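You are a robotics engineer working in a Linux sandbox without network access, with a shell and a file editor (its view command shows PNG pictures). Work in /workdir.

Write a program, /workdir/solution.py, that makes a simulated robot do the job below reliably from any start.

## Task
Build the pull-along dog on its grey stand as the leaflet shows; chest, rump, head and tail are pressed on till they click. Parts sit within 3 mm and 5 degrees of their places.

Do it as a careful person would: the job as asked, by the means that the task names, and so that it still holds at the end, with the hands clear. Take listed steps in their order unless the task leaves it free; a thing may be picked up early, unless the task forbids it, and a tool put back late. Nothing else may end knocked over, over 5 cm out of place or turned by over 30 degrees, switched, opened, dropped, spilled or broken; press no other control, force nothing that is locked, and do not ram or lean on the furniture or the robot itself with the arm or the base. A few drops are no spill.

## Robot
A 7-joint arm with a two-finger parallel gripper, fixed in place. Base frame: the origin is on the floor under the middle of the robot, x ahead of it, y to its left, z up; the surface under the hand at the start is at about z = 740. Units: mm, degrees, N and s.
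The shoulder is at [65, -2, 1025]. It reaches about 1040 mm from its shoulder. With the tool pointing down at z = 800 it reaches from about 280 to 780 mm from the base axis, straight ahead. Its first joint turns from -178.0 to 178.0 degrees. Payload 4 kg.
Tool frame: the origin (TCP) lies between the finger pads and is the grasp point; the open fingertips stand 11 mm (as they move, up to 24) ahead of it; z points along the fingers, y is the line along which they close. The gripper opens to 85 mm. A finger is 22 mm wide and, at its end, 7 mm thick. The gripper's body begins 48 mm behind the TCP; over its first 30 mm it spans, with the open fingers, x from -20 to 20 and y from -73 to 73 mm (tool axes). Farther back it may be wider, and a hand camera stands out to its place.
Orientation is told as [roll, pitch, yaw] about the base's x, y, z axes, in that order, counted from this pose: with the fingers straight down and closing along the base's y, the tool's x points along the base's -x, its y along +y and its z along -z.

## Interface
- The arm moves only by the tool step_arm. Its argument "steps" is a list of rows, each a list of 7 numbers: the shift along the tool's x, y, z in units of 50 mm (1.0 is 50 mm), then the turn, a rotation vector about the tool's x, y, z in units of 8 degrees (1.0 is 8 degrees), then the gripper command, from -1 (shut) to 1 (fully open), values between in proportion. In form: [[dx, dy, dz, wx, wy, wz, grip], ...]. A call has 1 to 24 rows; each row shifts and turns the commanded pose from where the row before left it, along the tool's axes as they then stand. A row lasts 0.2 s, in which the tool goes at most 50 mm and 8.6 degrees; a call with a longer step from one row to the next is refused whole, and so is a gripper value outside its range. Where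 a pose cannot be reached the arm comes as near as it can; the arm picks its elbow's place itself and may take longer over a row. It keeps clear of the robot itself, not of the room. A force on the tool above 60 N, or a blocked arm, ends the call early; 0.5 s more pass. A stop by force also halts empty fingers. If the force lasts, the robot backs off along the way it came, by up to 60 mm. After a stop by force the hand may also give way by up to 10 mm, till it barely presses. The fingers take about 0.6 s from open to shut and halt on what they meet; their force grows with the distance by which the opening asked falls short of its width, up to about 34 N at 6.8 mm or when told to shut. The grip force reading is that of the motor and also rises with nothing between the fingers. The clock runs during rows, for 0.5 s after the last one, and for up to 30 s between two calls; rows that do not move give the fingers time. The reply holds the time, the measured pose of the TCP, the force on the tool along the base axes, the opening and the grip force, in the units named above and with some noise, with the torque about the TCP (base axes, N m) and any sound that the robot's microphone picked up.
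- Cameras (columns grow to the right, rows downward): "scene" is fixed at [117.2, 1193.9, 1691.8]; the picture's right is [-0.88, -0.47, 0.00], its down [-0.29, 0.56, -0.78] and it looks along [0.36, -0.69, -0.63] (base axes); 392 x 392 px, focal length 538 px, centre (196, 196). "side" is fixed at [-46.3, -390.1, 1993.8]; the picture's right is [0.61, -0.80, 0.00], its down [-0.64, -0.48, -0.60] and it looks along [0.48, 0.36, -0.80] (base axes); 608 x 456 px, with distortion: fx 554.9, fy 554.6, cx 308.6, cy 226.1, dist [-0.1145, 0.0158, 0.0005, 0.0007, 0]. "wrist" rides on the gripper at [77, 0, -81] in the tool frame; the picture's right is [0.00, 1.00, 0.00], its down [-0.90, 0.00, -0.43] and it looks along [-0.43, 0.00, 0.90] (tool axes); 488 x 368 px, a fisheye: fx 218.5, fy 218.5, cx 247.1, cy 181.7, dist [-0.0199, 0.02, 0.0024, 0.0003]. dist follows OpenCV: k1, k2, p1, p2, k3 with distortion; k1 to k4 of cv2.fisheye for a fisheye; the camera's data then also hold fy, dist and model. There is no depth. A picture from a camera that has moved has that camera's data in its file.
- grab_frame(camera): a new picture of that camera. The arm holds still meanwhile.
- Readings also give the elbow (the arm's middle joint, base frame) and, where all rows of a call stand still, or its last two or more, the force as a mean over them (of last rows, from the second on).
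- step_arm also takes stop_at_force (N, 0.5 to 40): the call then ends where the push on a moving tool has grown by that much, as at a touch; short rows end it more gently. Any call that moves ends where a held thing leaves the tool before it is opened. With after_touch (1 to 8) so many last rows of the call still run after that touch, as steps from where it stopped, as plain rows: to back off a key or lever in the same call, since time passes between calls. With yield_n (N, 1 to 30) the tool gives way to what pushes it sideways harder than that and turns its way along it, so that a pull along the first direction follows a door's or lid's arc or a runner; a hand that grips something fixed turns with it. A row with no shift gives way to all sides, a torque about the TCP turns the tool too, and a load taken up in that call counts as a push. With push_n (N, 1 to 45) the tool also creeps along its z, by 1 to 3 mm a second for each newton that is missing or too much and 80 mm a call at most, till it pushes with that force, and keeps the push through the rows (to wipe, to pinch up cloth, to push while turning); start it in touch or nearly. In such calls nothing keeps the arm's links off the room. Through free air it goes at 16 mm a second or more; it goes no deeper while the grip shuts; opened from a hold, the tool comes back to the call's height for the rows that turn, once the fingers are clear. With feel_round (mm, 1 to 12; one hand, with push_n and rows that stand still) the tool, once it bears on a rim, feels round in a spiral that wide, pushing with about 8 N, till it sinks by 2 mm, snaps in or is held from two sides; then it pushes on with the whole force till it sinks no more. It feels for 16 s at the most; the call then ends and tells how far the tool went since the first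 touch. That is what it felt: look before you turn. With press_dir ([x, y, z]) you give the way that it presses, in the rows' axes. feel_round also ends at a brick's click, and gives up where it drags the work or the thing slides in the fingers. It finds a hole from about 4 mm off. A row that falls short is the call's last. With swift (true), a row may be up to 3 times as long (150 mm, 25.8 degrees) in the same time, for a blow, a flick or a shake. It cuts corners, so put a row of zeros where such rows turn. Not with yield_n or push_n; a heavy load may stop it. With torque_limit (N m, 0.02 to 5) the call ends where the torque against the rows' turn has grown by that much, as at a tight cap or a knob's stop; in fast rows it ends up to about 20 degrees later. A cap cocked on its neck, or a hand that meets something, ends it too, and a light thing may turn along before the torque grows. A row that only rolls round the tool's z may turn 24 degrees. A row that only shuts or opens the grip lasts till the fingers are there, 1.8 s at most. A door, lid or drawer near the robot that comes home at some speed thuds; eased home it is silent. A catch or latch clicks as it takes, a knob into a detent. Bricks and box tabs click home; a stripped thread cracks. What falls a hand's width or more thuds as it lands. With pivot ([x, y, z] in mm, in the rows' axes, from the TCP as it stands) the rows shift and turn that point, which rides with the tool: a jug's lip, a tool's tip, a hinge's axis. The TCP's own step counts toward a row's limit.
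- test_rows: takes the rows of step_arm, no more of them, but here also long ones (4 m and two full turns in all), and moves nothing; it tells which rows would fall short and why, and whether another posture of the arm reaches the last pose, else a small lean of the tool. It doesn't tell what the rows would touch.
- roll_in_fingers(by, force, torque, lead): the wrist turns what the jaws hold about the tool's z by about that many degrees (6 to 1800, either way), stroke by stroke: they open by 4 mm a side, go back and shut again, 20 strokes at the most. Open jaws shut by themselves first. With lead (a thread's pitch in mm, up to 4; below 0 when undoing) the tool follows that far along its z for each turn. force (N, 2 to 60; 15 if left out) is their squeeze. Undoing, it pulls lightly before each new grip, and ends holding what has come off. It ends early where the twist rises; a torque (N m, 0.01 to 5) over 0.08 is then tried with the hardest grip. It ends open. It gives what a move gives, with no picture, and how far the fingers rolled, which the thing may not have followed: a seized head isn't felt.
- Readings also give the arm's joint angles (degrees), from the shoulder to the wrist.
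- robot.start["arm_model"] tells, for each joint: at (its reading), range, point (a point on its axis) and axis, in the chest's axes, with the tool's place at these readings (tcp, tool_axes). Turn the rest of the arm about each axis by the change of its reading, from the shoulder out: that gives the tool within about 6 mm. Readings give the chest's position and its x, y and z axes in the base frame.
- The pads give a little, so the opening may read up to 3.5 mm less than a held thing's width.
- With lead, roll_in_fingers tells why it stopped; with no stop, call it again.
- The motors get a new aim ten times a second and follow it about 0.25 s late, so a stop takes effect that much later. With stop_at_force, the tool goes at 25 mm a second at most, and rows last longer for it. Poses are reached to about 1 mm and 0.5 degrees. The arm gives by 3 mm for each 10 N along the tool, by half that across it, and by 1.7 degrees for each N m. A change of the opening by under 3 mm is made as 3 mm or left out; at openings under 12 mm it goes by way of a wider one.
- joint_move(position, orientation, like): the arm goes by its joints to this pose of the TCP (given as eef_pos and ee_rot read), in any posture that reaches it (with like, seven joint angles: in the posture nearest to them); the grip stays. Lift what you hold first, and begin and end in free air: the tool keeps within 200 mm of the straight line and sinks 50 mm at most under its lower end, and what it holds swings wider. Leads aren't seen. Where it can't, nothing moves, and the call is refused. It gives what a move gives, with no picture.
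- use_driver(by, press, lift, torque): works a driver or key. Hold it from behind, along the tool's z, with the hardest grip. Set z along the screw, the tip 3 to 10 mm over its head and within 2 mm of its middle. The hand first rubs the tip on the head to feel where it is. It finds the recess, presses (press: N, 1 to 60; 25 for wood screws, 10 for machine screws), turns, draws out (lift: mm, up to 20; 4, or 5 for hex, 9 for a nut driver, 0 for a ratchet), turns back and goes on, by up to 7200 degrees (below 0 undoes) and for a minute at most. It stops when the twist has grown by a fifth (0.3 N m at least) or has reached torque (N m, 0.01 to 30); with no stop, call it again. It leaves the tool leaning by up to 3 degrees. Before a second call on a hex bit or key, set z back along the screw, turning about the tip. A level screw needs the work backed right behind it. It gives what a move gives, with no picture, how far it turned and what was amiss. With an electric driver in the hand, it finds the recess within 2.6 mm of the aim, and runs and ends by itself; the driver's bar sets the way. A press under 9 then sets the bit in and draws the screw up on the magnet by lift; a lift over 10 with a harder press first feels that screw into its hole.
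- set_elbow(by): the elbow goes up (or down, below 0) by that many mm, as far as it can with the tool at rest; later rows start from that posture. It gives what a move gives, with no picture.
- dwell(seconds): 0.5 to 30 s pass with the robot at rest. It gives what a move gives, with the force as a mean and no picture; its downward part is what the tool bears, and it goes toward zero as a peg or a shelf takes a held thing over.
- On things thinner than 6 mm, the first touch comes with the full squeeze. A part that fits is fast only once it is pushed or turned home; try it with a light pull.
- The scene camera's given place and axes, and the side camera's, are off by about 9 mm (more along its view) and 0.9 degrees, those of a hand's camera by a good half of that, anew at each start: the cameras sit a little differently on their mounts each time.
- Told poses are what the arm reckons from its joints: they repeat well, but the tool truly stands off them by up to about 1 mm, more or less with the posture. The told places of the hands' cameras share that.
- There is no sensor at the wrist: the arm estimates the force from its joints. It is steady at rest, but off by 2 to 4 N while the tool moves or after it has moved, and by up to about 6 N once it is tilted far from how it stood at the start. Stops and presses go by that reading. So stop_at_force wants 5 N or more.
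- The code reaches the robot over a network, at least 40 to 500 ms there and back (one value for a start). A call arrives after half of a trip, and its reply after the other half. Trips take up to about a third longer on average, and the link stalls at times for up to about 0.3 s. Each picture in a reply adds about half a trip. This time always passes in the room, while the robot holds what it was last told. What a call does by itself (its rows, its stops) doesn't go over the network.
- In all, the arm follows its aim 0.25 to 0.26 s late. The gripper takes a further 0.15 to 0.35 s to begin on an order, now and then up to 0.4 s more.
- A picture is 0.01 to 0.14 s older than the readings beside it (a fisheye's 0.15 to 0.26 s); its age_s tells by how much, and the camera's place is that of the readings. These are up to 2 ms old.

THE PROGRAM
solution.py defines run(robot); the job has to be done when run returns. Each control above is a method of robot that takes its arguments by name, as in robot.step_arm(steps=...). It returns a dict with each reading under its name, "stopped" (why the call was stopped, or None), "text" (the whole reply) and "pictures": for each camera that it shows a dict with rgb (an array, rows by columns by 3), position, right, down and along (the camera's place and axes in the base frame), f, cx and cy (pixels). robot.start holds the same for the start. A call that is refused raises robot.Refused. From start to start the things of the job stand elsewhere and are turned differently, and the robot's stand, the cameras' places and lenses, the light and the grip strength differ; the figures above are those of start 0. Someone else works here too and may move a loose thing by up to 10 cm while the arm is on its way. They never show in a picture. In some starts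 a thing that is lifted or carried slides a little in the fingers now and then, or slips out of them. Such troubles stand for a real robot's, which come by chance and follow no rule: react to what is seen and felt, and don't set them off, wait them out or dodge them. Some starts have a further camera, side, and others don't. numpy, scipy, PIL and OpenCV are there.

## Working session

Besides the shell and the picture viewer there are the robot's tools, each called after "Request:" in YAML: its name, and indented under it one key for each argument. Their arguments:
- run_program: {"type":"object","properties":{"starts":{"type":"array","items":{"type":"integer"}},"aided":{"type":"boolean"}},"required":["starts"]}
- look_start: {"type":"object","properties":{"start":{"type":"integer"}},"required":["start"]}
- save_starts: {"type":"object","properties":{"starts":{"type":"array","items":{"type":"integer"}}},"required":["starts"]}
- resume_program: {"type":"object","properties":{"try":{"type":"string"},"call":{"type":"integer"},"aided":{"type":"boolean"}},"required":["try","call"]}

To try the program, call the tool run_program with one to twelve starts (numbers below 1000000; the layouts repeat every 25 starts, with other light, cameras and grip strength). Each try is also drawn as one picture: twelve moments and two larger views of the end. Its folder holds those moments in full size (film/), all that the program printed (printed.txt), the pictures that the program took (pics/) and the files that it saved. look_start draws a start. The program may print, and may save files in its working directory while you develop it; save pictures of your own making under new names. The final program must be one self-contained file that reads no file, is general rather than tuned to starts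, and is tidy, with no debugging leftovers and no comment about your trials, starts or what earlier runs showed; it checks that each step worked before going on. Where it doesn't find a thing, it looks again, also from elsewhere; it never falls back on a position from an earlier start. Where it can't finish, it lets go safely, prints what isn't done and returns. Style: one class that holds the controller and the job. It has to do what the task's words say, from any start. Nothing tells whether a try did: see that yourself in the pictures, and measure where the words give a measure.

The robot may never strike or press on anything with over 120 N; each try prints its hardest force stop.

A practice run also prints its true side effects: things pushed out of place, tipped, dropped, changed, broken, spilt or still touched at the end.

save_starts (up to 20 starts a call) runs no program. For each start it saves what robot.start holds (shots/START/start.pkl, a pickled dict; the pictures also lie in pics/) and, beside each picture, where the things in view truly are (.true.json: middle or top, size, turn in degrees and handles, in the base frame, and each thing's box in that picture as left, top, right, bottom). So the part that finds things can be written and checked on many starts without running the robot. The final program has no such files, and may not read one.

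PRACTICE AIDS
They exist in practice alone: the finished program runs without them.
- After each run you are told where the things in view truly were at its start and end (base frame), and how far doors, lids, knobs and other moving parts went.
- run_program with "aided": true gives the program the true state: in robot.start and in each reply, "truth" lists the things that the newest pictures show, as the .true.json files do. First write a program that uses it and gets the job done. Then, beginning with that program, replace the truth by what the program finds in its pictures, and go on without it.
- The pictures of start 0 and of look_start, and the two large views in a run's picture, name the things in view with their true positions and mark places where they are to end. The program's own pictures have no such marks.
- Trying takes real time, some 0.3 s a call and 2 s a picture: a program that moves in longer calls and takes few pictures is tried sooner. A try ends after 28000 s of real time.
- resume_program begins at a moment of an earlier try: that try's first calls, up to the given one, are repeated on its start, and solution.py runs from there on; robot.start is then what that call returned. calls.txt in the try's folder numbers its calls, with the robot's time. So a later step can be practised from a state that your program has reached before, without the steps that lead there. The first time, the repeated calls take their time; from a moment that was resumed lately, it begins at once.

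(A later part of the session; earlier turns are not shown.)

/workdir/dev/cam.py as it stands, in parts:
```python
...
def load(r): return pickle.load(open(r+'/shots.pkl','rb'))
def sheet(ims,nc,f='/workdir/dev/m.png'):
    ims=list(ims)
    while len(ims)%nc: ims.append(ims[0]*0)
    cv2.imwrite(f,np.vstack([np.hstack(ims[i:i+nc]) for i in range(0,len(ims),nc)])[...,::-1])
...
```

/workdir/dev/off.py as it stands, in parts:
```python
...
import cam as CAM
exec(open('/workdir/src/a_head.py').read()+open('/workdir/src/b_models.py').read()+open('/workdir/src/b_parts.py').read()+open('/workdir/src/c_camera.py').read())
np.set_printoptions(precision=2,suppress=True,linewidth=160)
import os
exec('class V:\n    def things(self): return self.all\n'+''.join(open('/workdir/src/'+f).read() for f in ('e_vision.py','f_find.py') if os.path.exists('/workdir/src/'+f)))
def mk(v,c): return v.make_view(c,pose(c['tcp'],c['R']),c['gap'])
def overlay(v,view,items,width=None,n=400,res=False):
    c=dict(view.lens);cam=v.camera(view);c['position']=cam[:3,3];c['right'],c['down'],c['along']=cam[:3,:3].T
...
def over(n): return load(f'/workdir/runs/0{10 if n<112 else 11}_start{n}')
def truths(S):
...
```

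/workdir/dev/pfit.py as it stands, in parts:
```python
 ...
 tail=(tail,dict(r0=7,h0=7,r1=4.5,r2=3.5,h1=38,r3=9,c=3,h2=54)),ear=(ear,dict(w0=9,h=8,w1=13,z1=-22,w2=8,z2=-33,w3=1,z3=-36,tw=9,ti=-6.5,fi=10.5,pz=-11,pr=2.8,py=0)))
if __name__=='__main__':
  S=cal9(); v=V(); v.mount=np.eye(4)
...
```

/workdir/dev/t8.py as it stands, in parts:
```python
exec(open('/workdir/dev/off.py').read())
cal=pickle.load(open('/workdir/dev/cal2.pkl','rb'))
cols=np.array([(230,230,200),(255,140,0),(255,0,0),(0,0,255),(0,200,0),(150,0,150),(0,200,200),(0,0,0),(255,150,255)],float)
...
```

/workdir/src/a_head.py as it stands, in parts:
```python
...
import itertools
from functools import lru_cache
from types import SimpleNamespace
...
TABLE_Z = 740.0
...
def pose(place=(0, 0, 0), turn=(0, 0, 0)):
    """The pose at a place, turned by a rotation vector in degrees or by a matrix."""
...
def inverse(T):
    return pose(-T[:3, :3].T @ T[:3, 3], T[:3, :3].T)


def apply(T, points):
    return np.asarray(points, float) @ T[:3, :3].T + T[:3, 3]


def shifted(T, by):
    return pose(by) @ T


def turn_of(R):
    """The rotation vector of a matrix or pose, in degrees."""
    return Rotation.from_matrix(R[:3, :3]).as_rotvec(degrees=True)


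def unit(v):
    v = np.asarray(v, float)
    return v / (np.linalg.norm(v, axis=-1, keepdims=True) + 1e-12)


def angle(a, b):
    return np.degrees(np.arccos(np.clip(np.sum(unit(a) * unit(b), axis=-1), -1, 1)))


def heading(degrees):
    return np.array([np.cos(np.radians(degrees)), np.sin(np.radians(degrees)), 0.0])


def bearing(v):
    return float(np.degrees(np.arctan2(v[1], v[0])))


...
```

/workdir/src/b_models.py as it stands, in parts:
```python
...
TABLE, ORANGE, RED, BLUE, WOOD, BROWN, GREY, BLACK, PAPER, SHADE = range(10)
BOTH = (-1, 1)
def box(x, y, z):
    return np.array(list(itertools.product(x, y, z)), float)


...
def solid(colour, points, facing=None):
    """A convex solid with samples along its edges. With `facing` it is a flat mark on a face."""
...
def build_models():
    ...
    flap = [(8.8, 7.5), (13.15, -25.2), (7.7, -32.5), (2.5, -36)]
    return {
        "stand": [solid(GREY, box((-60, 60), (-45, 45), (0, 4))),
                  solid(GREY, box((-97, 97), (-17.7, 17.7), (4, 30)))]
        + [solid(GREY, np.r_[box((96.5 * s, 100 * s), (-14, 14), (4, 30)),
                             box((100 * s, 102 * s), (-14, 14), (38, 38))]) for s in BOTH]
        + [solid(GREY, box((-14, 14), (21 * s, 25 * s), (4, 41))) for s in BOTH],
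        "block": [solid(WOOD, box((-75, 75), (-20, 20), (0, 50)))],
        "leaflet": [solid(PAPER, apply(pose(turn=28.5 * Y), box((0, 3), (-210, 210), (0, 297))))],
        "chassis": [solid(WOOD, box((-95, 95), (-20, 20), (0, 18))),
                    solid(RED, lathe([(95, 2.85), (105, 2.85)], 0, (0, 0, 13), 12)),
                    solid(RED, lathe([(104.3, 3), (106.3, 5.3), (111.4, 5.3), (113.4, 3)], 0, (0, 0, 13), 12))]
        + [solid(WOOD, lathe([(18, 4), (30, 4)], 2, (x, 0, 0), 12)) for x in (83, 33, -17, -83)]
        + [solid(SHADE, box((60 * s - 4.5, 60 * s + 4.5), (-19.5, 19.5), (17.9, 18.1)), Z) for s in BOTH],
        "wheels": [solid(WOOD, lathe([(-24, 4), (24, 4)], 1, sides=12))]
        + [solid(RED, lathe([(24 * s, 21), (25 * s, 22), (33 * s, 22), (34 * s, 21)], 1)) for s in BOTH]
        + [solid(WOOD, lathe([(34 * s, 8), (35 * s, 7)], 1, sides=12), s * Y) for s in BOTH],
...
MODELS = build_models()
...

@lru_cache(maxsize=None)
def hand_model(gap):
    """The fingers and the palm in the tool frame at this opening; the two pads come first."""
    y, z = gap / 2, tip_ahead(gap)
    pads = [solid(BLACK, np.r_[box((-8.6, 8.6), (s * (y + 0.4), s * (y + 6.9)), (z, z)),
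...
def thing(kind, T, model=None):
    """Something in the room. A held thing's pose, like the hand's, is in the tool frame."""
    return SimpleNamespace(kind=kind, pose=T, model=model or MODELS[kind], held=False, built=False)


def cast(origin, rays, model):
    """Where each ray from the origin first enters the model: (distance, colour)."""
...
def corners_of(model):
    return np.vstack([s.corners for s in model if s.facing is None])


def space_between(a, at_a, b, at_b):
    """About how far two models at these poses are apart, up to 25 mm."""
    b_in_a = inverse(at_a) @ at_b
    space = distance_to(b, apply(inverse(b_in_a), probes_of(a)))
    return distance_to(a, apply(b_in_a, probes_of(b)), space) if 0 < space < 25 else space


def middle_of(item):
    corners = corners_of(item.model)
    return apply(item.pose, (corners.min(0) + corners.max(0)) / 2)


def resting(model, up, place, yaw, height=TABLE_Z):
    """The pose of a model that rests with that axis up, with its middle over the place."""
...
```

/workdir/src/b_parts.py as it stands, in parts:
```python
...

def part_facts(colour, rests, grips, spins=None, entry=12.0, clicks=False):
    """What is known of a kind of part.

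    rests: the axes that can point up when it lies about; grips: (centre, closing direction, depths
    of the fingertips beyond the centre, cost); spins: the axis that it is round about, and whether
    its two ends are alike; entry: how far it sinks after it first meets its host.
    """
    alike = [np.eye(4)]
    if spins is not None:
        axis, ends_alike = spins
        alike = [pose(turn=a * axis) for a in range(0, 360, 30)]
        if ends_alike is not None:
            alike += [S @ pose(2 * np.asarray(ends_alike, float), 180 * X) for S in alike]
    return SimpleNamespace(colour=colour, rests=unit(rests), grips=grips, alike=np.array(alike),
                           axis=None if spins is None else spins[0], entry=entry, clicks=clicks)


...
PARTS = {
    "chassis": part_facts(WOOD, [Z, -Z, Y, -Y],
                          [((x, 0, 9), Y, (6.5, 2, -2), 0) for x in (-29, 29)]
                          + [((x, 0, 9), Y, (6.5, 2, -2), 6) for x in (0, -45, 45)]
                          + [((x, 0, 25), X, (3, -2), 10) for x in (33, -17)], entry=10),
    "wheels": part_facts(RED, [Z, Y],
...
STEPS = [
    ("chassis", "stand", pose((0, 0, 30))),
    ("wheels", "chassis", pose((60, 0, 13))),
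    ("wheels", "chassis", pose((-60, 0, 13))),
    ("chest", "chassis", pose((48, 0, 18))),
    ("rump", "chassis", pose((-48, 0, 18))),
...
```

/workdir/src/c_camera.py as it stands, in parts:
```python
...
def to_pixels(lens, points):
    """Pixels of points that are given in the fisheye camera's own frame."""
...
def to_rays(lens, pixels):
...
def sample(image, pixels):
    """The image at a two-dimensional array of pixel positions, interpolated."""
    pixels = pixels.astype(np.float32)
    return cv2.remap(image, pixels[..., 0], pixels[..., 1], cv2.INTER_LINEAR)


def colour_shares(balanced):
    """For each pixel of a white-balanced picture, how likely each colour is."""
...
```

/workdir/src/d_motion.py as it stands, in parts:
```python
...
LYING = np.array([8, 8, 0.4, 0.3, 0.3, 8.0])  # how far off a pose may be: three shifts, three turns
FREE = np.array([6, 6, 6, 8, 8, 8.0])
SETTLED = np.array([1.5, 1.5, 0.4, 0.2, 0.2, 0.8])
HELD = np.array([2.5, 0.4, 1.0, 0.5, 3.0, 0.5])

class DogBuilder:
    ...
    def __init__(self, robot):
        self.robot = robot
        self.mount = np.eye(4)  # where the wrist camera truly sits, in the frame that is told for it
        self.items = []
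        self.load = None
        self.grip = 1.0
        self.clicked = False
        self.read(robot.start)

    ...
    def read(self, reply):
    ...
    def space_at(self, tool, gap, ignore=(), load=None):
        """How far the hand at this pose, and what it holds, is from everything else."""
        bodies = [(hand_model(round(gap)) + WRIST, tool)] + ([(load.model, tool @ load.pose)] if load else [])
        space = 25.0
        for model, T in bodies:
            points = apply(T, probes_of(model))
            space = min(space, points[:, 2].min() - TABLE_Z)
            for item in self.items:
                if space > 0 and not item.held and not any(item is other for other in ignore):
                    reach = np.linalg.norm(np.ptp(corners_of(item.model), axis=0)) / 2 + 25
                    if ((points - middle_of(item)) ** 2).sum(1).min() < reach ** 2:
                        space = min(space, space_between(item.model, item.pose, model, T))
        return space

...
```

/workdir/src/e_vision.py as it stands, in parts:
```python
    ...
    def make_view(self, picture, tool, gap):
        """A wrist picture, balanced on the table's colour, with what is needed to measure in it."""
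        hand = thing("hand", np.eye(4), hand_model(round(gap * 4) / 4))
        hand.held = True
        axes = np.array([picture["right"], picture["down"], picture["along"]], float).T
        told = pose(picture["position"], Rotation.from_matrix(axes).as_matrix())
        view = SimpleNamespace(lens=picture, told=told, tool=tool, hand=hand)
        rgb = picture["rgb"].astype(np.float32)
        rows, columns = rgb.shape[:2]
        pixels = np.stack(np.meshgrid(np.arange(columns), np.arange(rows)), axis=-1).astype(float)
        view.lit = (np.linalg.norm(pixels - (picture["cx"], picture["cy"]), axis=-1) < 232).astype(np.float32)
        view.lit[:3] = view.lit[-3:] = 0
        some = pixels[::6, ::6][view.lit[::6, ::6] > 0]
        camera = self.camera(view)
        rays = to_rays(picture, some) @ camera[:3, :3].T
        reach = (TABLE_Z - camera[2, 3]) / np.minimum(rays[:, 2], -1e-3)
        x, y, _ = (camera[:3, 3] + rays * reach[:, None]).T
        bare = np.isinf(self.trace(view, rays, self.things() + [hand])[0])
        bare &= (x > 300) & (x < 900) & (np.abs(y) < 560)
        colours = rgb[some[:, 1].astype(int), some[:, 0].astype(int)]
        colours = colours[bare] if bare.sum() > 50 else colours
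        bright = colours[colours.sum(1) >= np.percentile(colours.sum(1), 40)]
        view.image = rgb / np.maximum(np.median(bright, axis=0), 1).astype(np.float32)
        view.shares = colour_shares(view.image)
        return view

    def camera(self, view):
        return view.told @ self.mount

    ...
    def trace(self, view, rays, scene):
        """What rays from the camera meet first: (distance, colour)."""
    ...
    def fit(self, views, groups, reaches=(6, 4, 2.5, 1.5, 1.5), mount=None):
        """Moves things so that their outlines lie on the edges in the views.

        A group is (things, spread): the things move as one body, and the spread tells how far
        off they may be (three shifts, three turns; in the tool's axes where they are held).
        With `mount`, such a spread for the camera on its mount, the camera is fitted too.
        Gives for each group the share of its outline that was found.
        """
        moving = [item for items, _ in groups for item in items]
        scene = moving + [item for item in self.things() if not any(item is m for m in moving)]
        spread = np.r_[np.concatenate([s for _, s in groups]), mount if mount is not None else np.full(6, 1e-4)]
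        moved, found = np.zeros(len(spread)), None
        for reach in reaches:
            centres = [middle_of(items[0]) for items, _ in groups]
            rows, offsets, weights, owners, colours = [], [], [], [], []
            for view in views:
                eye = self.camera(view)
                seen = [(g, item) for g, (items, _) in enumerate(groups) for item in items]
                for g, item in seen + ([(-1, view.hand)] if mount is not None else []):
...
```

View /workdir/dev/m.png

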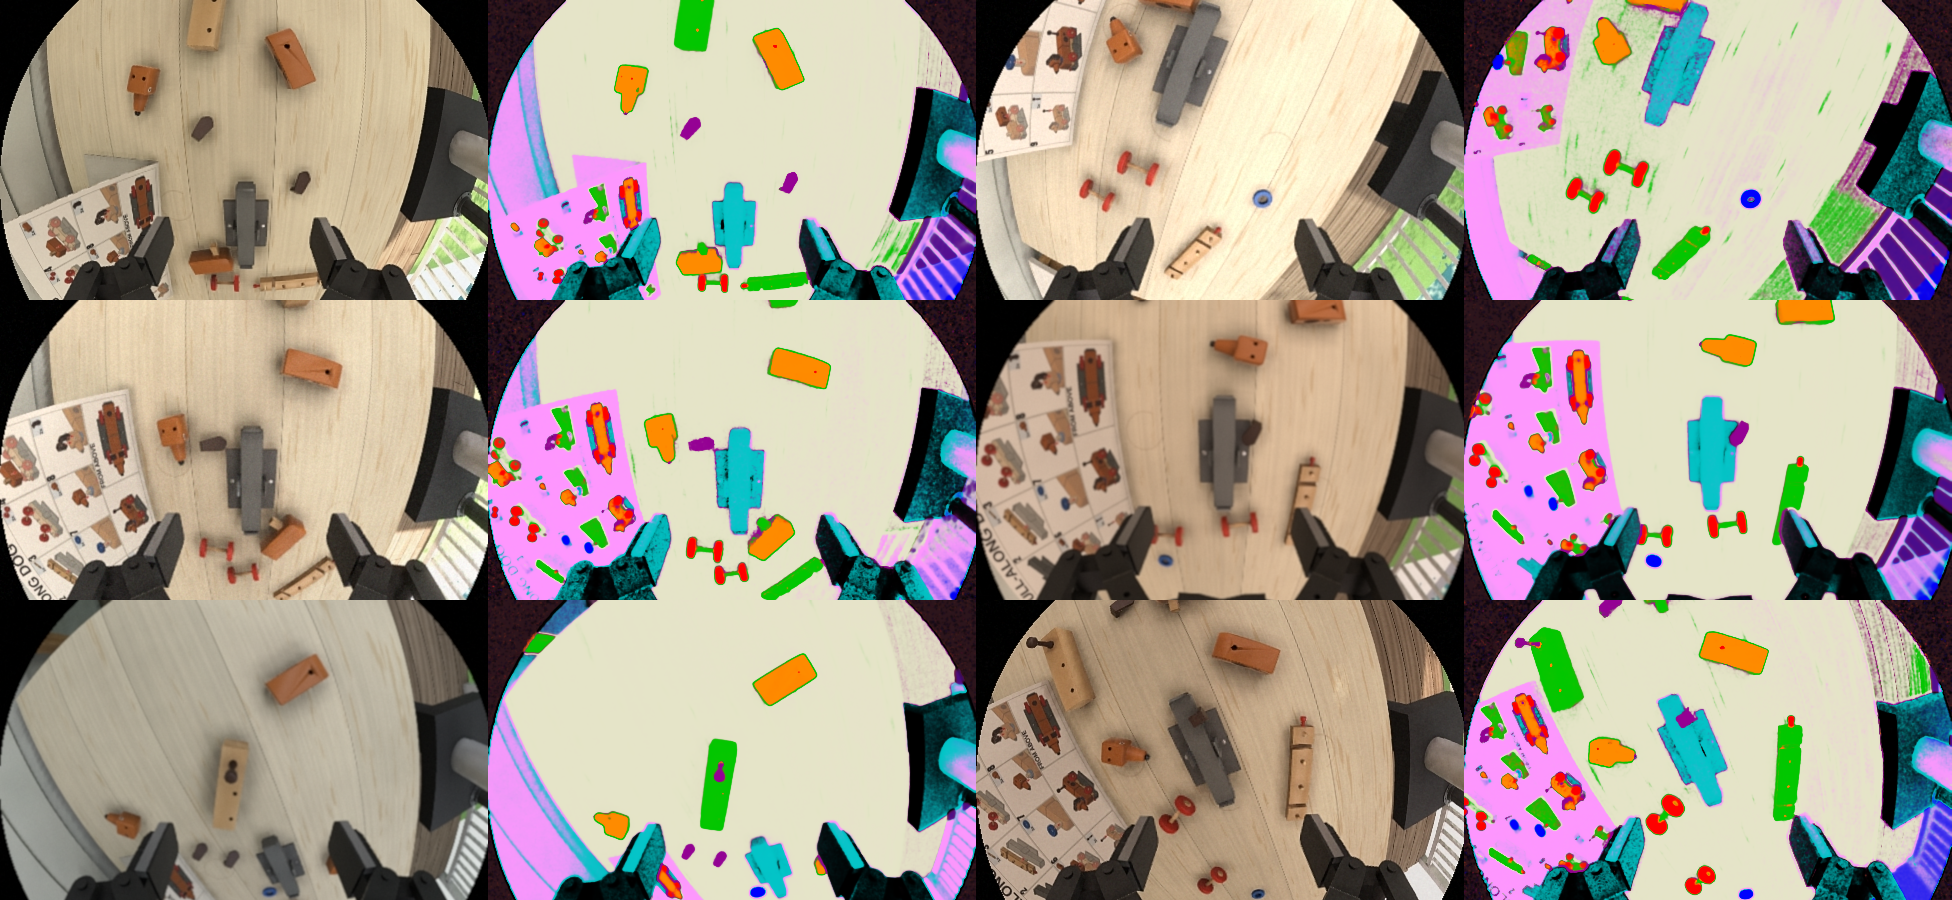

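```bash
cd /workdir && python - <<'E'
p='src/b_models.py';s=open(p).read()
s=s.replace("""[solid(PAPER, apply(pose(turn=28.5 * Y), box((0, 3), (-210, 210), (0, 297))))]""","""[solid(PAPER, np.array([(x, 210.0 * s, z) for x, z in ((0, 0), (142, 261), (150, 0)) for s in BOTH]))]""")
open(p,'w').write(s)
p='src/e_vision.py';s=open(p).read()
a=s.index('        some = pixels[::6');b=s.index('    def camera(self, view)')
s=s[:a]+'''        view.rays = to_rays(picture, pixels[::2, ::2])
        camera = self.camera(view)
        rays = view.rays[::3, ::3].reshape(-1, 3) @ camera[:3, :3].T
        bare = np.isinf(self.trace(view, rays, self.items + [hand])[0]) & self.on_table(camera[:3, 3], rays)
        colours, lit = rgb[::6, ::6].reshape(-1, 3), view.lit[::6, ::6].ravel() > 0
        colours = colours[lit & bare] if (lit & bare).sum() > 50 else colours[lit]
        bright = colours[colours.sum(1) >= np.percentile(colours.sum(1), 40)]
        unclipped = colours[colours.max(1) < 248]
        if len(unclipped) > 30:
            unclipped = unclipped[unclipped.sum(1) >= np.percentile(unclipped.sum(1), 40)]
        tint = np.median(unit(unclipped if len(unclipped) > 18 else bright), axis=0)
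        view.image = rgb / np.maximum(tint * np.median(bright[:, 2]) / tint[2], 1).astype(np.float32)
        view.shares = colour_shares(view.image)
        return view

    def on_table(self, origin, rays):
        """Which rays end on the table, whose extent is known from the stand on it."""
        x, y, _ = (origin + rays * (TABLE_Z - origin[2]) / np.minimum(rays[:, 2:], -1e-3)).T
        stand = self.find("stand")
        if stand is None:
            return (x > 300) & (x < 900) & (np.abs(y) < 560)
        return (np.abs(x - stand.pose[0, 3] - 25) < 385) & (np.abs(y - stand.pose[1, 3] + 15) < 635)

'''+s[b:]
s=s.replace('self.things()','self.items')
s=s.replace("spread = np.r_[np.concatenate([s for _, s in groups]), mount if mount is not None else np.full(6, 1e-4)]","spread = np.concatenate([s for _, s in groups] + [mount if mount is not None else np.full(6, 1e-4)])")
open(p,'w').write(s)
p='src/d_motion.py';s=open(p).read()
s=s.replace('''    def things(self):
        return self.items
''','''    def find(self, kind):
        return next((item for item in self.items if item.kind == kind), None)

    def forget(self, *gone):
        self.items = [item for item in self.items if item not in gone]
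''')
s=s.replace("not any(item is other for other in ignore)","item not in ignore")
s=s.replace("HELD = np.array","MOUNT = np.array([5, 5, 8, 0.5, 0.5, 0.5])\nHELD = np.array")
open(p,'w').write(s)
p='src/e_vision.py';s=open(p).read()
s=s.replace("if not any(item is m for m in moving)","if item not in moving")
open(p,'w').write(s)
p='src/b_models.py';s=open(p).read()
s=s.replace("SimpleNamespace(kind=kind, pose=T, model=model or MODELS[kind], held=False, built=False)","SimpleNamespace(name=object(), kind=kind, pose=T, model=model or MODELS[kind], held=False, built=False)")
open(p,'w').write(s)
p='dev/off.py';s=open(p).read()
a=s.index("exec('class V");b=s.index('def mk(')
s=s[:a]+'''exec(''.join(open('/workdir/src/'+f).read() for f in sorted(os.listdir('/workdir/src')) if f[0] in 'defgh'))
class V(DogBuilder):
    def __init__(s): s.items=[];s.mount=np.eye(4);s.load=None
    all=property(lambda s:s.items,lambda s,x:setattr(s,'items',x))
    def things(s): return s.items
'''+s[b:]
open(p,'w').write(s)
E
cat > src/f_find.py <<'E'

    # ------------------------------------------------------------ finding things

    def blobs(self, views, colour, least):
        """Patches of a colour that nothing known accounts for: (view, ray), the largest first."""
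        found = []
        for view in views:
            camera = self.camera(view)
            patch = (view.shares[colour] * view.lit)[::2, ::2] > 0.5
            rays = view.rays[patch] @ camera[:3, :3].T
            met = self.trace(view, rays, self.items + [view.hand])[1]
            patch[patch] = ~np.isin(met, (colour, PAPER, BLACK, SHADE)) & self.on_table(camera[:3, 3], rays)
            patch = cv2.morphologyEx(patch.astype(np.uint8), cv2.MORPH_OPEN, np.ones((2, 2)))
            count, labels = cv2.connectedComponents(patch)
            for label in range(1, count):
                rays = view.rays[labels == label] @ camera[:3, :3].T
                ray = unit(rays.mean(0))
                cell = 2 * (TABLE_Z + 20 - camera[2, 3]) / ray[2] / view.lens["f"]
                if len(rays) * cell ** 2 > least:
                    found.append((len(rays), view, ray))
        return [(view, ray) for _, view, ray in sorted(found, key=lambda blob: -blob[0])]

    def window(self, view, centre, half, count):
        """A square of rays round a place, with how much better each colour explains them than the known things do."""
        camera = self.camera(view)
        origin, toward = camera[:3, 3], unit(centre - camera[:3, 3])
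        right = unit(np.cross(camera[:3, 1], toward))
        grid = np.linspace(-half, half, count)
        rays = unit(centre - origin + grid[:, None] * right + grid[:, None, None] * np.cross(toward, right))
        pixels = to_pixels(view.lens, rays @ camera[:3, :3])
        rays = rays.reshape(-1, 3)
        shares = np.array([sample(s, pixels).ravel() for s in view.shares])
        shares[PAPER] = 1 - shares[TABLE]
        shares[BLACK] = shares[SHADE]
        depth, met = self.trace(view, rays, self.items + [view.hand])
        gains = np.log((0.1 + shares) / (0.1 + shares[met, np.arange(len(met))]))
        gains *= (sample(view.lit, pixels).ravel() > 0.9) & self.on_table(origin, rays) & (met != BLACK)
        distance = np.linalg.norm(centre - origin)
        return SimpleNamespace(origin=origin, rays=rays, gains=gains, shares=shares, depth=depth, distance=distance,
                               pixels=(2 * half / count / distance * view.lens["f"]) ** 2)

    @staticmethod
    def worth(item, windows):
        """How much better the windows are explained with the thing there, and the share of it that shows its colour."""
        back = inverse(item.pose)
        gain, shown, agreed = 0.0, 1e-9, 0.0
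        for w in windows:
            far, colour = cast(apply(back, w.origin), w.rays @ back[:3, :3].T, item.model)
            front = np.flatnonzero((far < w.depth) & w.gains.any(axis=0))
            gain += w.pixels * w.gains[colour[front], front].sum()
            shown += w.pixels * len(front)
            agreed += w.pixels * w.shares[colour[front], front].sum()
        return gain, agreed / shown

    def guesses(self, kind, view, ray, askew):
        """Things of this kind, in the ways it can lie, laid over the patch that the ray points at."""
        model, origin = MODELS[kind], self.camera(view)[:3, 3]
        corners = corners_of(model)
        middle, radius = (corners.min(0) + corners.max(0)) / 2, np.linalg.norm(np.ptp(corners, axis=0)) / 2
        centre = origin + ray * (TABLE_Z + 20 - origin[2]) / ray[2]
        count, margin = 64, 14
        w = self.window(view, centre, radius * count / (count - 2 * margin), count)
        gains = np.where(w.depth < w.distance, np.maximum(w.gains, 0), w.gains).reshape(-1, count, count).astype(np.float32)
        grid = w.rays.reshape(count, count, 3)
        inner = grid[margin:-margin, margin:-margin]
        ups = ALL_WAYS if askew else PARTS[kind].rests if kind in PARTS else [Z]
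        yaws = range(-30, 31, 10) if kind == "leaflet" else range(0, 360, 20 if askew else 15)
        matches = []
        for up, yaw in itertools.product(ups, yaws):
            T = resting(model, up, centre, yaw)
            back = inverse(shifted(T, centre - apply(T, middle)))
            colours = cast(apply(back, origin), inner.reshape(-1, 3) @ back[:3, :3].T, model)[1].reshape(inner.shape[:2])
            score = sum(cv2.matchTemplate(gains[c], np.float32(colours == c), cv2.TM_CCORR)
                        for c in np.unique(colours) if c != TABLE)
            i, j = np.add(np.unravel_index(np.argmax(score), score.shape), count // 2 - margin)
            matches.append((score.max(), T, grid[i - 1, j - 1] + grid[i, j]))
        matches.sort(key=lambda match: -match[0])
        things = []
        for _, T, toward in matches[:60 if askew else 24]:
            for lift in (0, 7, 14, 21, 28, 35, 45) if askew else (0, 38) if kind == "tail" else (0,):
                at = apply(T, middle)
                things.append(thing(kind, shifted(T, origin + toward * (at[2] + lift - origin[2]) / toward[2] - at)))
                things[-1].askew = askew
        return things

    def identify(self, views, guesses, rivals=()):
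        """Fits the likeliest guesses, and the rivals, to the views and gives the best, if it is good enough."""
        first = max(guesses + list(rivals), key=lambda item: np.ptp(corners_of(item.model), axis=0).max())
        centre = np.median([middle_of(item) for item in guesses + list(rivals)], axis=0)
        half = 0.6 * np.linalg.norm(np.ptp(corners_of(first.model), axis=0)) + 25
        views = sorted([view for view in views if self.shows(view, centre)],
                       key=lambda view: np.linalg.norm(self.camera(view)[:3, 3] - centre))[:3]
        windows = [self.window(view, centre, half, 90) for view in views]
        chosen = list(rivals)
        for item in sorted(guesses, key=lambda item: -self.worth(item, windows)[0]):
            if len(chosen) < 7 and not any(same_pose(item, other, 12, 25) for other in chosen):
                chosen.append(item)
        best, most = None, 0.0
        for item in chosen:
            edges = self.fit(views, [([item], FREE if item.askew else LYING)], (7, 4, 2.5, 1.5))[0]
            gain, agreed = self.worth(item, windows)
            space = min([space_between(item.model, item.pose, other.model, other.pose) for other in self.items
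                         if not other.held and (item.kind, other.kind) != ("tail", "block")] + [25])
            score = gain * (2 + edges) * np.exp(min(space + 2, 0) / 10)
            if agreed > 0.55 and edges > 0.25 and score > most:
                best, most, item.edges, item.agreed = item, score, edges, agreed
        return best

    def shows(self, view, point):
        """Whether a point lies in the picture, clear of the fingers."""
        camera = self.camera(view)
        pixel = to_pixels(view.lens, apply(inverse(camera), point))
        return (sample(view.lit, pixel[None, None])[0, 0] > 0.9
                and np.isinf(self.trace(view, unit(point - camera[:3, 3])[None], [view.hand])[0][0]))

    def missing(self):
        return [kind for kind, count in COUNTS.items() if sum(item.kind == kind for item in self.items) < count]

    def search(self, views, askew=False):
        """Looks in the views for whatever is missing."""
        for colour in (GREY, PAPER, ORANGE, RED, BLUE, WOOD, BROWN):
            tried = []
            while kinds := [kind for kind in self.missing() if MAIN_COLOUR[kind] == colour]:
                fresh = [(view, ray) for view, ray in self.blobs(views, colour, LEAST_PATCH[colour])
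                         if not any(view is seen and angle(ray, before) < 2 for seen, before in tried)]
                if not fresh or len(tried) > 10:
                    break
                tried.append(fresh[0])
                item = self.identify(views, [g for kind in kinds for g in self.guesses(kind, *fresh[0], askew)])
                if item is not None:
                    self.items.append(item)

E
python - <<'E'
p='/workdir/src/b_parts.py';s=open(p).read()
s=s.replace("def part_facts(colour, rests,","def part_facts(rests,").replace("SimpleNamespace(colour=colour, rests","SimpleNamespace(rests")
for c in 'WOOD RED ORANGE BLUE BROWN'.split(): s=s.replace(f"part_facts({c}, ","part_facts(")
s=s.replace('''

@lru_cache(maxsize=None)
def grasps_of''','''COUNTS = Counter(["stand", "leaflet", "block"] + [kind for kind, _, _ in STEPS])
MAIN_COLOUR = {kind: max(model, key=lambda s: s.radius).colour for kind, model in MODELS.items()}
LEAST_PATCH = {GREY: 3000, PAPER: 8000, ORANGE: 500, RED: 120, BLUE: 120, WOOD: 1200, BROWN: 100}  # in square mm
ALL_WAYS = np.array([np.sqrt(1 - z * z) * heading(137.5 * i) + z * Z for i, z in enumerate(np.linspace(-0.99, 0.99, 70))])


def same_pose(a, b, shift, turn):
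    """Whether two things are of a kind and lie alike, within a shift and a turn."""
    if a.kind != b.kind or np.linalg.norm(middle_of(a) - middle_of(b)) > shift:
        return False
    alike = PARTS[a.kind].alike if a.kind in PARTS else [np.eye(4), pose(turn=180 * Z)]
    return min(np.linalg.norm(turn_of(inverse(a.pose) @ b.pose @ S)) for S in alike) < turn


@lru_cache(maxsize=None)
def grasps_of''')
s=s.replace("MAIN_COLOUR = {kind: max(model, key=lambda s: s.radius).colour for kind, model in MODELS.items()}","MAIN_COLOUR = {kind: max(model, key=lambda s: ConvexHull(s.corners).volume).colour for kind, model in MODELS.items()}")
open(p,'w').write(s)
p='/workdir/src/a_head.py';s=open(p).read()
s=s.replace("from functools","from collections import Counter\nfrom functools")
open(p,'w').write(s)
p='/workdir/src/b_models.py';s=open(p).read()
s=s.replace("held=False, built=False)","\n                           held=False, built=False, askew=False)").replace("MODELS[kind], \n","MODELS[kind],\n")
open(p,'w').write(s)
E
cat > dev/tfind.py <<'E'
import os;os.environ['OMP_NUM_THREADS']=os.environ['OPENBLAS_NUM_THREADS']='1'
exec(open('/workdir/dev/off.py').read())
cv2.setNumThreads(1)
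cal=pickle.load(open('/workdir/dev/cal2.pkl','rb'))
def one(n):
    S=over(n);v=V();T=truths(S);t=time.time()
    W=[mk(v,c) for c in S]
    v.fit(W,[],(20,14,8,4,2),mount=MOUNT*(1,1,1,.01,.01,.01))
    d=inverse(cal[n][0])@v.mount;out=f'{n} m0 {np.round(d[:3,3],1)}'
    v.search(W)
    out+=f' t={time.time()-t:.0f} missing={v.missing()}'
    tp=[x for x in map(truth_pose,T) if x]+[thing('stand',cal[n][1])]
    lf=[x for x in T if 'leaf' in x['name']][0];it=thing('leaflet',pose(turn=(lf['yaw']+90)*Z));it.pose=shifted(it.pose,np.r_[lf['centre'][:2],870.5]-middle_of(it));tp.append(it)
    lo=[]
    for it in v.items:
        c=min([x for x in tp if x.kind==it.kind],key=lambda x:np.linalg.norm(middle_of(x)-middle_of(it)))
        lo.append((round(it.edges,2),round(it.agreed,2),it.kind))
        if not same_pose(it,c,9 if it.kind!='leaflet' else 16,18 if it.kind in('wheels','collar','tail') else 8): out+=f'\n    BAD {it.kind} {middle_of(it)-middle_of(c)} turn {turn_of(it.pose@inverse(c.pose))} e={it.edges:.2f} a={it.agreed:.2f}'
    return out.replace(' t=',f' worst {min(lo)} {min(lo,key=lambda x:x[1])} t=')
if __name__=='__main__':
    import multiprocessing as mp
    ns=[int(a) for a in sys.argv[1:]] or range(100,124)
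    with mp.Pool(2) as p:
        for o in p.imap(one,ns): print(o,flush=True)
E
sed -i 's/^FLAT=np.array.*//' dev/off.py; python dev/tfind.py 100 101 114 110
```

```text
100 m0 [-0.5 -2.2 -0.3] worst (0.55, np.float64(0.88), 'leaflet') (0.9, np.float64(0.62), 'tail') t=10 missing=[]
    BAD leaflet [-23.29   3.73  -0.  ] turn [-0.02  0.   -2.58] e=0.55 a=0.88
101 m0 [-0.5 -0.2  0. ] worst (0.64, np.float64(0.8), 'rump') (0.85, np.float64(0.7), 'ear') t=10 missing=[]
    BAD leaflet [-16.35 -27.89   0.12] turn [-0.04  0.03 -0.26] e=0.69 a=0.85
114 m0 [-1.2 -0.6  0.1] worst (0.31, np.float64(0.6), 'tail') (0.31, np.float64(0.6), 'tail') t=9 missing=['leaflet']
    BAD ear [-1.34 -4.31 -0.84] turn [-10.78   5.19   0.63] e=0.74 a=0.80
    BAD tail [391.23 280.91 -60.78] turn [76.47 69.28 76.85] e=0.31 a=0.60
110 m0 [-2.   0.2 -0.7] worst (0.34, np.float64(0.73), 'leaflet') (0.34, np.float64(0.73), 'leaflet') t=12 missing=['tail']
    BAD leaflet [-55.23 -24.12   0.01] turn [0.11 0.04 1.2 ] e=0.34 a=0.73
```

```bash
cd /workdir && cat > dev/t9.py <<'E'
exec(open('/workdir/dev/tfind.py').read().split('def one')[0])
ims=[]
for n in (100,101,114,110):
    S=over(n);v=V();T=truths(S);v.mount=cal[n][0];v.items=[thing('stand',cal[n][1])]
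    W=[mk(v,c) for c in S]
    lf=[x for x in T if 'leaf' in x['name']][0];print(lf);it=thing('leaflet',pose(turn=(lf['yaw']+90)*Z));it.pose=shifted(it.pose,np.r_[lf['centre'][:2],870.5]-middle_of(it))
    ims.append(overlay(v,W[2],[it],n=480))
    a=it.pose.copy();print(v.fit(W,[([it],LYING*2)],(12,7,4,2)),it.pose[:3,3]-a[:3,3],bearing(it.pose[:3,0]))
    ims.append(overlay(v,W[2],[it],n=480))
sheet(ims,4)
E
python dev/t9.py
```

```text
{'name': 'pull-along dog leaflet', 'centre': [889.0, 249.0, 873.0], 'size': [420.0, 193.0, 265.0], 'yaw': -97.0, 'tilt': 0, 'foot_top_z': [740.0, 1005.0]}
[0.8336638211035535] [-19.59   3.18   2.15] -6.988447346298539
{'name': 'pull-along dog leaflet', 'centre': [910.0, 135.0, 873.0], 'size': [420.0, 193.0, 265.0], 'yaw': -87.0, 'tilt': 0, 'foot_top_z': [740.0, 1005.0]}
[0.897830652901128] [-18.55   0.04   1.7 ] 3.5962790607081248
{'name': 'pull-along dog leaflet', 'centre': [892.0, 38.0, 873.0], 'size': [420.0, 193.0, 265.0], 'yaw': -89.0, 'tilt': 0, 'foot_top_z': [740.0, 1005.0]}
[0.7368081096138098] [-18.05  -0.68   1.35] 0.6032763074864286
{'name': 'pull-along dog leaflet', 'centre': [938.0, 147.0, 873.0], 'size': [420.0, 193.0, 265.0], 'yaw': -89.0, 'tilt': 0, 'foot_top_z': [740.0, 1005.0]}
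[0.946551860004293] [-16.76   1.79   0.15] 1.433082130188572
```

View /workdir/dev/m.png

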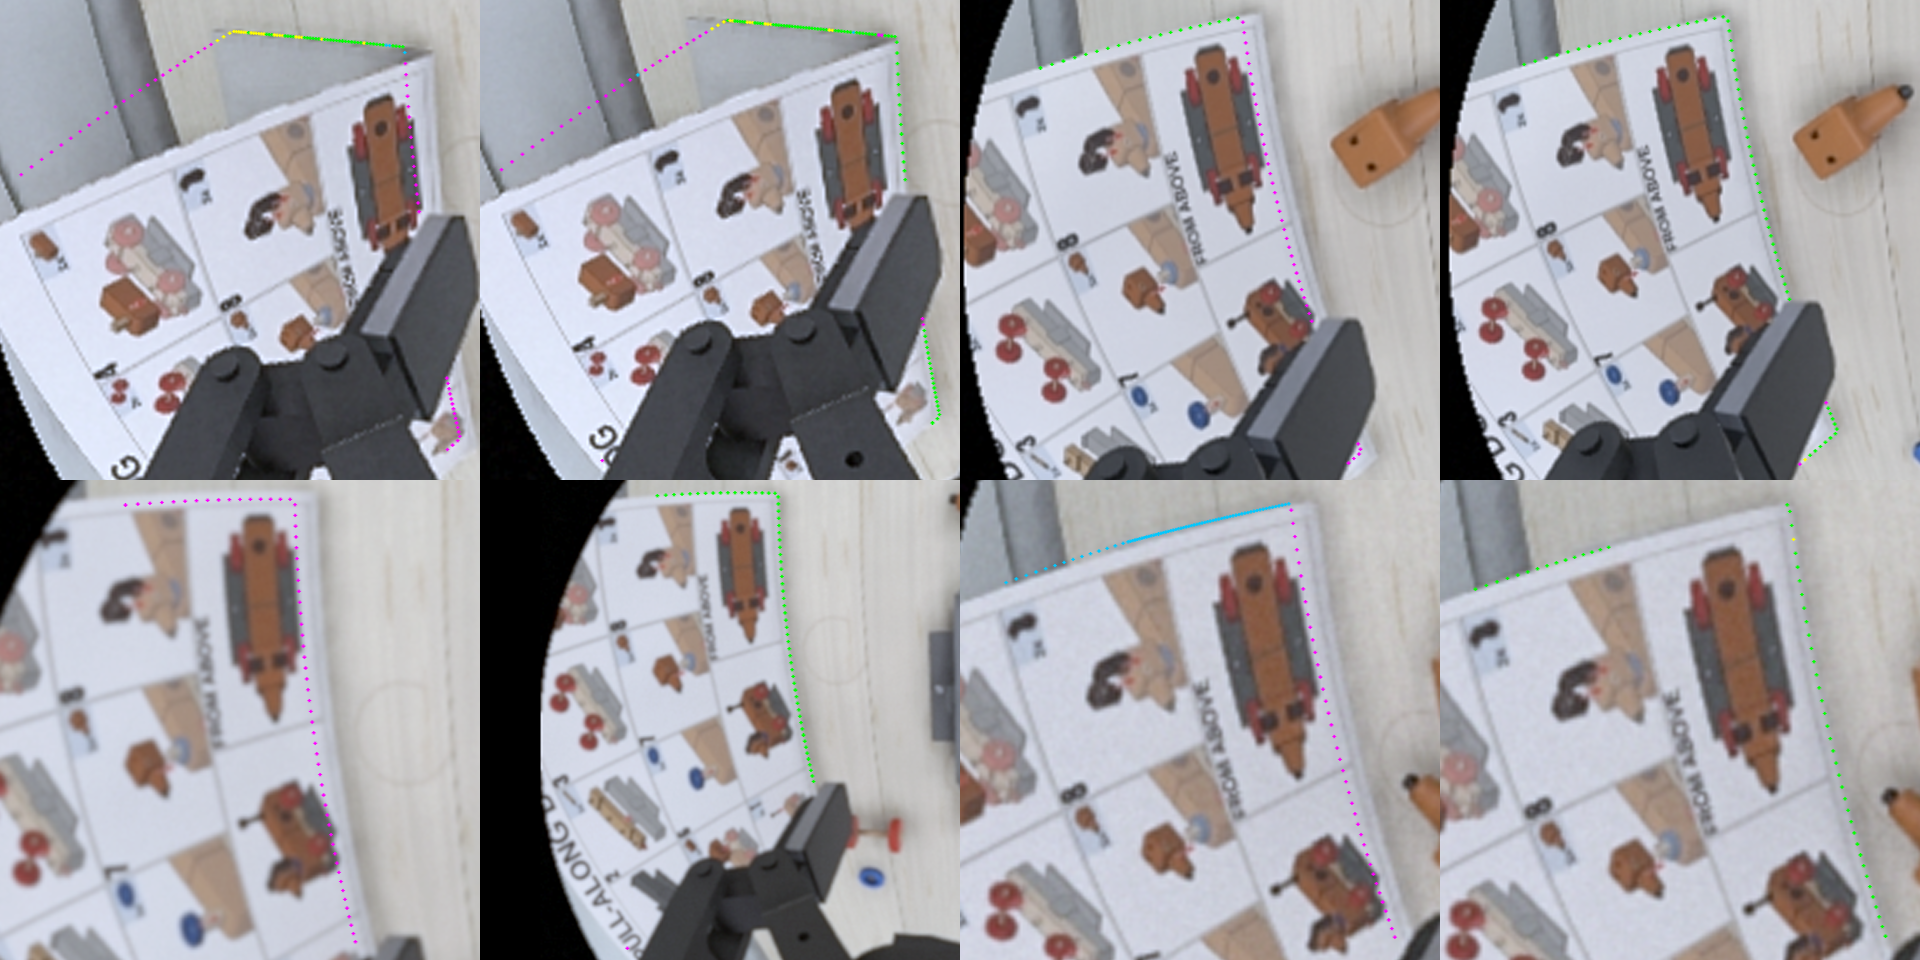

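```bash
cd /workdir && python - <<'E'
p='src/b_models.py';s=open(p).read()
s=s.replace("((0, 0), (142, 261), (150, 0))","((0, 0), (146, 265), (190, 0))")
open(p,'w').write(s)
p='src/f_find.py';s=open(p).read()
s=s.replace("""        count, margin = 64, 14
""","""        if kind == "leaflet":
            offsets = box(range(-120, 121, 40), range(-200, 201, 40), [0])
            return [thing(kind, resting(model, Z, centre + by, yaw)) for by in offsets for yaw in range(-20, 21, 10)]
        count, margin = 64, 14
""")
s=s.replace("""        yaws = range(-30, 31, 10) if kind == "leaflet" else range(0, 360, 20 if askew else 15)
""","").replace("itertools.product(ups, yaws)","itertools.product(ups, range(0, 360, 20 if askew else 15))")
s=s.replace("""(0, 38) if kind == "tail" else (0,):""","(0,):")
s=s.replace("""        first = max(guesses + list(rivals), key=lambda item: np.ptp(corners_of(item.model), axis=0).max())
        centre = np.median([middle_of(item) for item in guesses + list(rivals)], axis=0)
        half = 0.6 * np.linalg.norm(np.ptp(corners_of(first.model), axis=0)) + 25
""","""        middles = np.array([middle_of(item) for item in guesses + list(rivals)])
        centre = np.median(middles, axis=0)
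        size = max(np.linalg.norm(np.ptp(corners_of(item.model), axis=0)) for item in guesses + list(rivals))
        half = size / 2 + 15 + np.median(np.linalg.norm(middles - centre, axis=1))
""")
s=s.replace("if self.shows(view, centre)]","if size > 400 or self.shows(view, centre)]")
s=s.replace("(7, 4, 2.5, 1.5))[0]","(4 + size / 30, 2 + size / 50, 2.5, 1.5))[0]")
s=s.replace("""            tried = []
            while kinds""","""            tried = []
            if colour == BROWN and "tail" in self.missing() and (block := self.find("block")):
                item = self.identify(views, [thing("tail", block.pose @ pose((50 * s, 0, 50))) for s in BOTH])
                self.items += [item] if item else []
            while kinds""")
open(p,'w').write(s)
E
sed -i 's/870.5/872.5/' dev/tfind.py; time python dev/tfind.py | sed 's/np.float64//g'
```

```text
100 m0 [-0.5 -2.2 -0.3] worst (0.72, (0.84), 'chest') (0.9, (0.6), 'tail') t=10 missing=[]
101 m0 [-0.5 -0.2  0. ] worst (0.64, (0.8), 'rump') (0.86, (0.69), 'ear') t=9 missing=[]
102 m0 [-0.7 -0.8 -0.2] worst (0.66, (0.8), 'ear') (0.91, (0.7), 'tail') t=12 missing=[]
103 m0 [-0.4 -0.3 -0.3] worst (0.56, (0.81), 'wheels') (0.85, (0.64), 'tail') t=9 missing=[]
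104 m0 [ 1.6 -1.8  0.6] worst (0.63, (0.92), 'leaflet') (0.83, (0.75), 'ear') t=12 missing=['tail']
105 m0 [-1.9 -0.6  0.8] worst (0.52, (0.77), 'chest') (0.77, (0.59), 'tail') t=11 missing=[]
106 m0 [ 0.6 -0.8  0.2] worst (0.72, (0.86), 'wheels') (0.86, (0.64), 'tail') t=11 missing=[]
107 m0 [-2.2 -1.  -1. ] worst (0.53, (0.82), 'wheels') (0.74, (0.59), 'tail') t=9 missing=[]
108 m0 [-1.4 -1.4 -0.5] worst (0.58, (0.8), 'rump') (0.8, (0.58), 'tail') t=8 missing=[]
109 m0 [-0.4 -0.6  0.2] worst (0.67, (0.84), 'rump') (0.88, (0.72), 'tail') t=10 missing=[]
110 m0 [-2.   0.2 -0.7] worst (0.51, (0.8), 'rump') (0.84, (0.74), 'collar') t=9 missing=['tail']
111 m0 [-1.8 -1.7 -0.8] worst (0.74, (0.86), 'rump') (0.91, (0.64), 'tail') t=8 missing=[]
112 m0 [-2.5 -0.   0.4] worst (0.56, (0.81), 'wheels') (0.76, (0.59), 'tail') t=8 missing=[]
113 m0 [-0.8 -2.3 -0.3] worst (0.55, (0.8), 'wheels') (0.8, (0.63), 'tail') t=8 missing=[]
114 m0 [-1.2 -0.6  0.1] worst (0.62, (0.83), 'rump') (0.75, (0.67), 'ear') t=12 missing=['tail']
    BAD ear [-1.35 -4.32 -0.84] turn [-10.78   5.19   0.66] e=0.74 a=0.81
    BAD ear [-3.95 -4.16 -0.09] turn [-0.01  0.02 -8.  ] e=0.75 a=0.67
115 m0 [-3.  -0.7 -0.2] worst (0.34, (0.61), 'ear') (0.9, (0.6), 'tail') t=9 missing=[]
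    BAD ear [-0.73 -1.75 -5.27] turn [-165.07   58.14   -7.81] e=0.34 a=0.61
116 m0 [ 0.1 -2.2 -0.8] worst (0.65, (0.94), 'leaflet') (0.94, (0.62), 'tail') t=12 missing=[]
117 m0 [-1.4 -1.4 -0.2] worst (0.68, (0.84), 'wheels') (0.89, (0.66), 'tail') t=12 missing=[]
118 m0 [-0.8 -1.8  1.3] worst (0.67, (0.81), 'chest') (0.87, (0.65), 'tail') t=10 missing=[]
119 m0 [-1.4  0.2 -0.5] worst (0.49, (0.81), 'ear') (0.84, (0.56), 'tail') t=8 missing=[]
    BAD ear [ 11.4   -2.95 -21.91] turn [-83.01   3.94 138.55] e=0.49 a=0.81
120 m0 [-3.  -1.5  0.5] worst (0.63, (0.87), 'rump') (0.75, (0.66), 'tail') t=10 missing=[]
121 m0 [-2.1  0.2 -0.1] worst (0.5, (0.91), 'leaflet') (0.51, (0.62), 'tail') t=9 missing=[]
    BAD tail [ 15.8    7.22 -37.99] turn [ -0.     0.   -94.89] e=0.51 a=0.62
122 m0 [ 0.1 -0.4 -0.1] worst (0.63, (0.84), 'rump') (0.96, (0.75), 'tail') t=8 missing=[]
123 m0 [-1.  -0.5 -0.6] worst (0.68, (0.88), 'rump') (0.93, (0.71), 'tail') t=8 missing=[]
real	1m57.884s
user	3m50.509s
sys	0m0.471s
```

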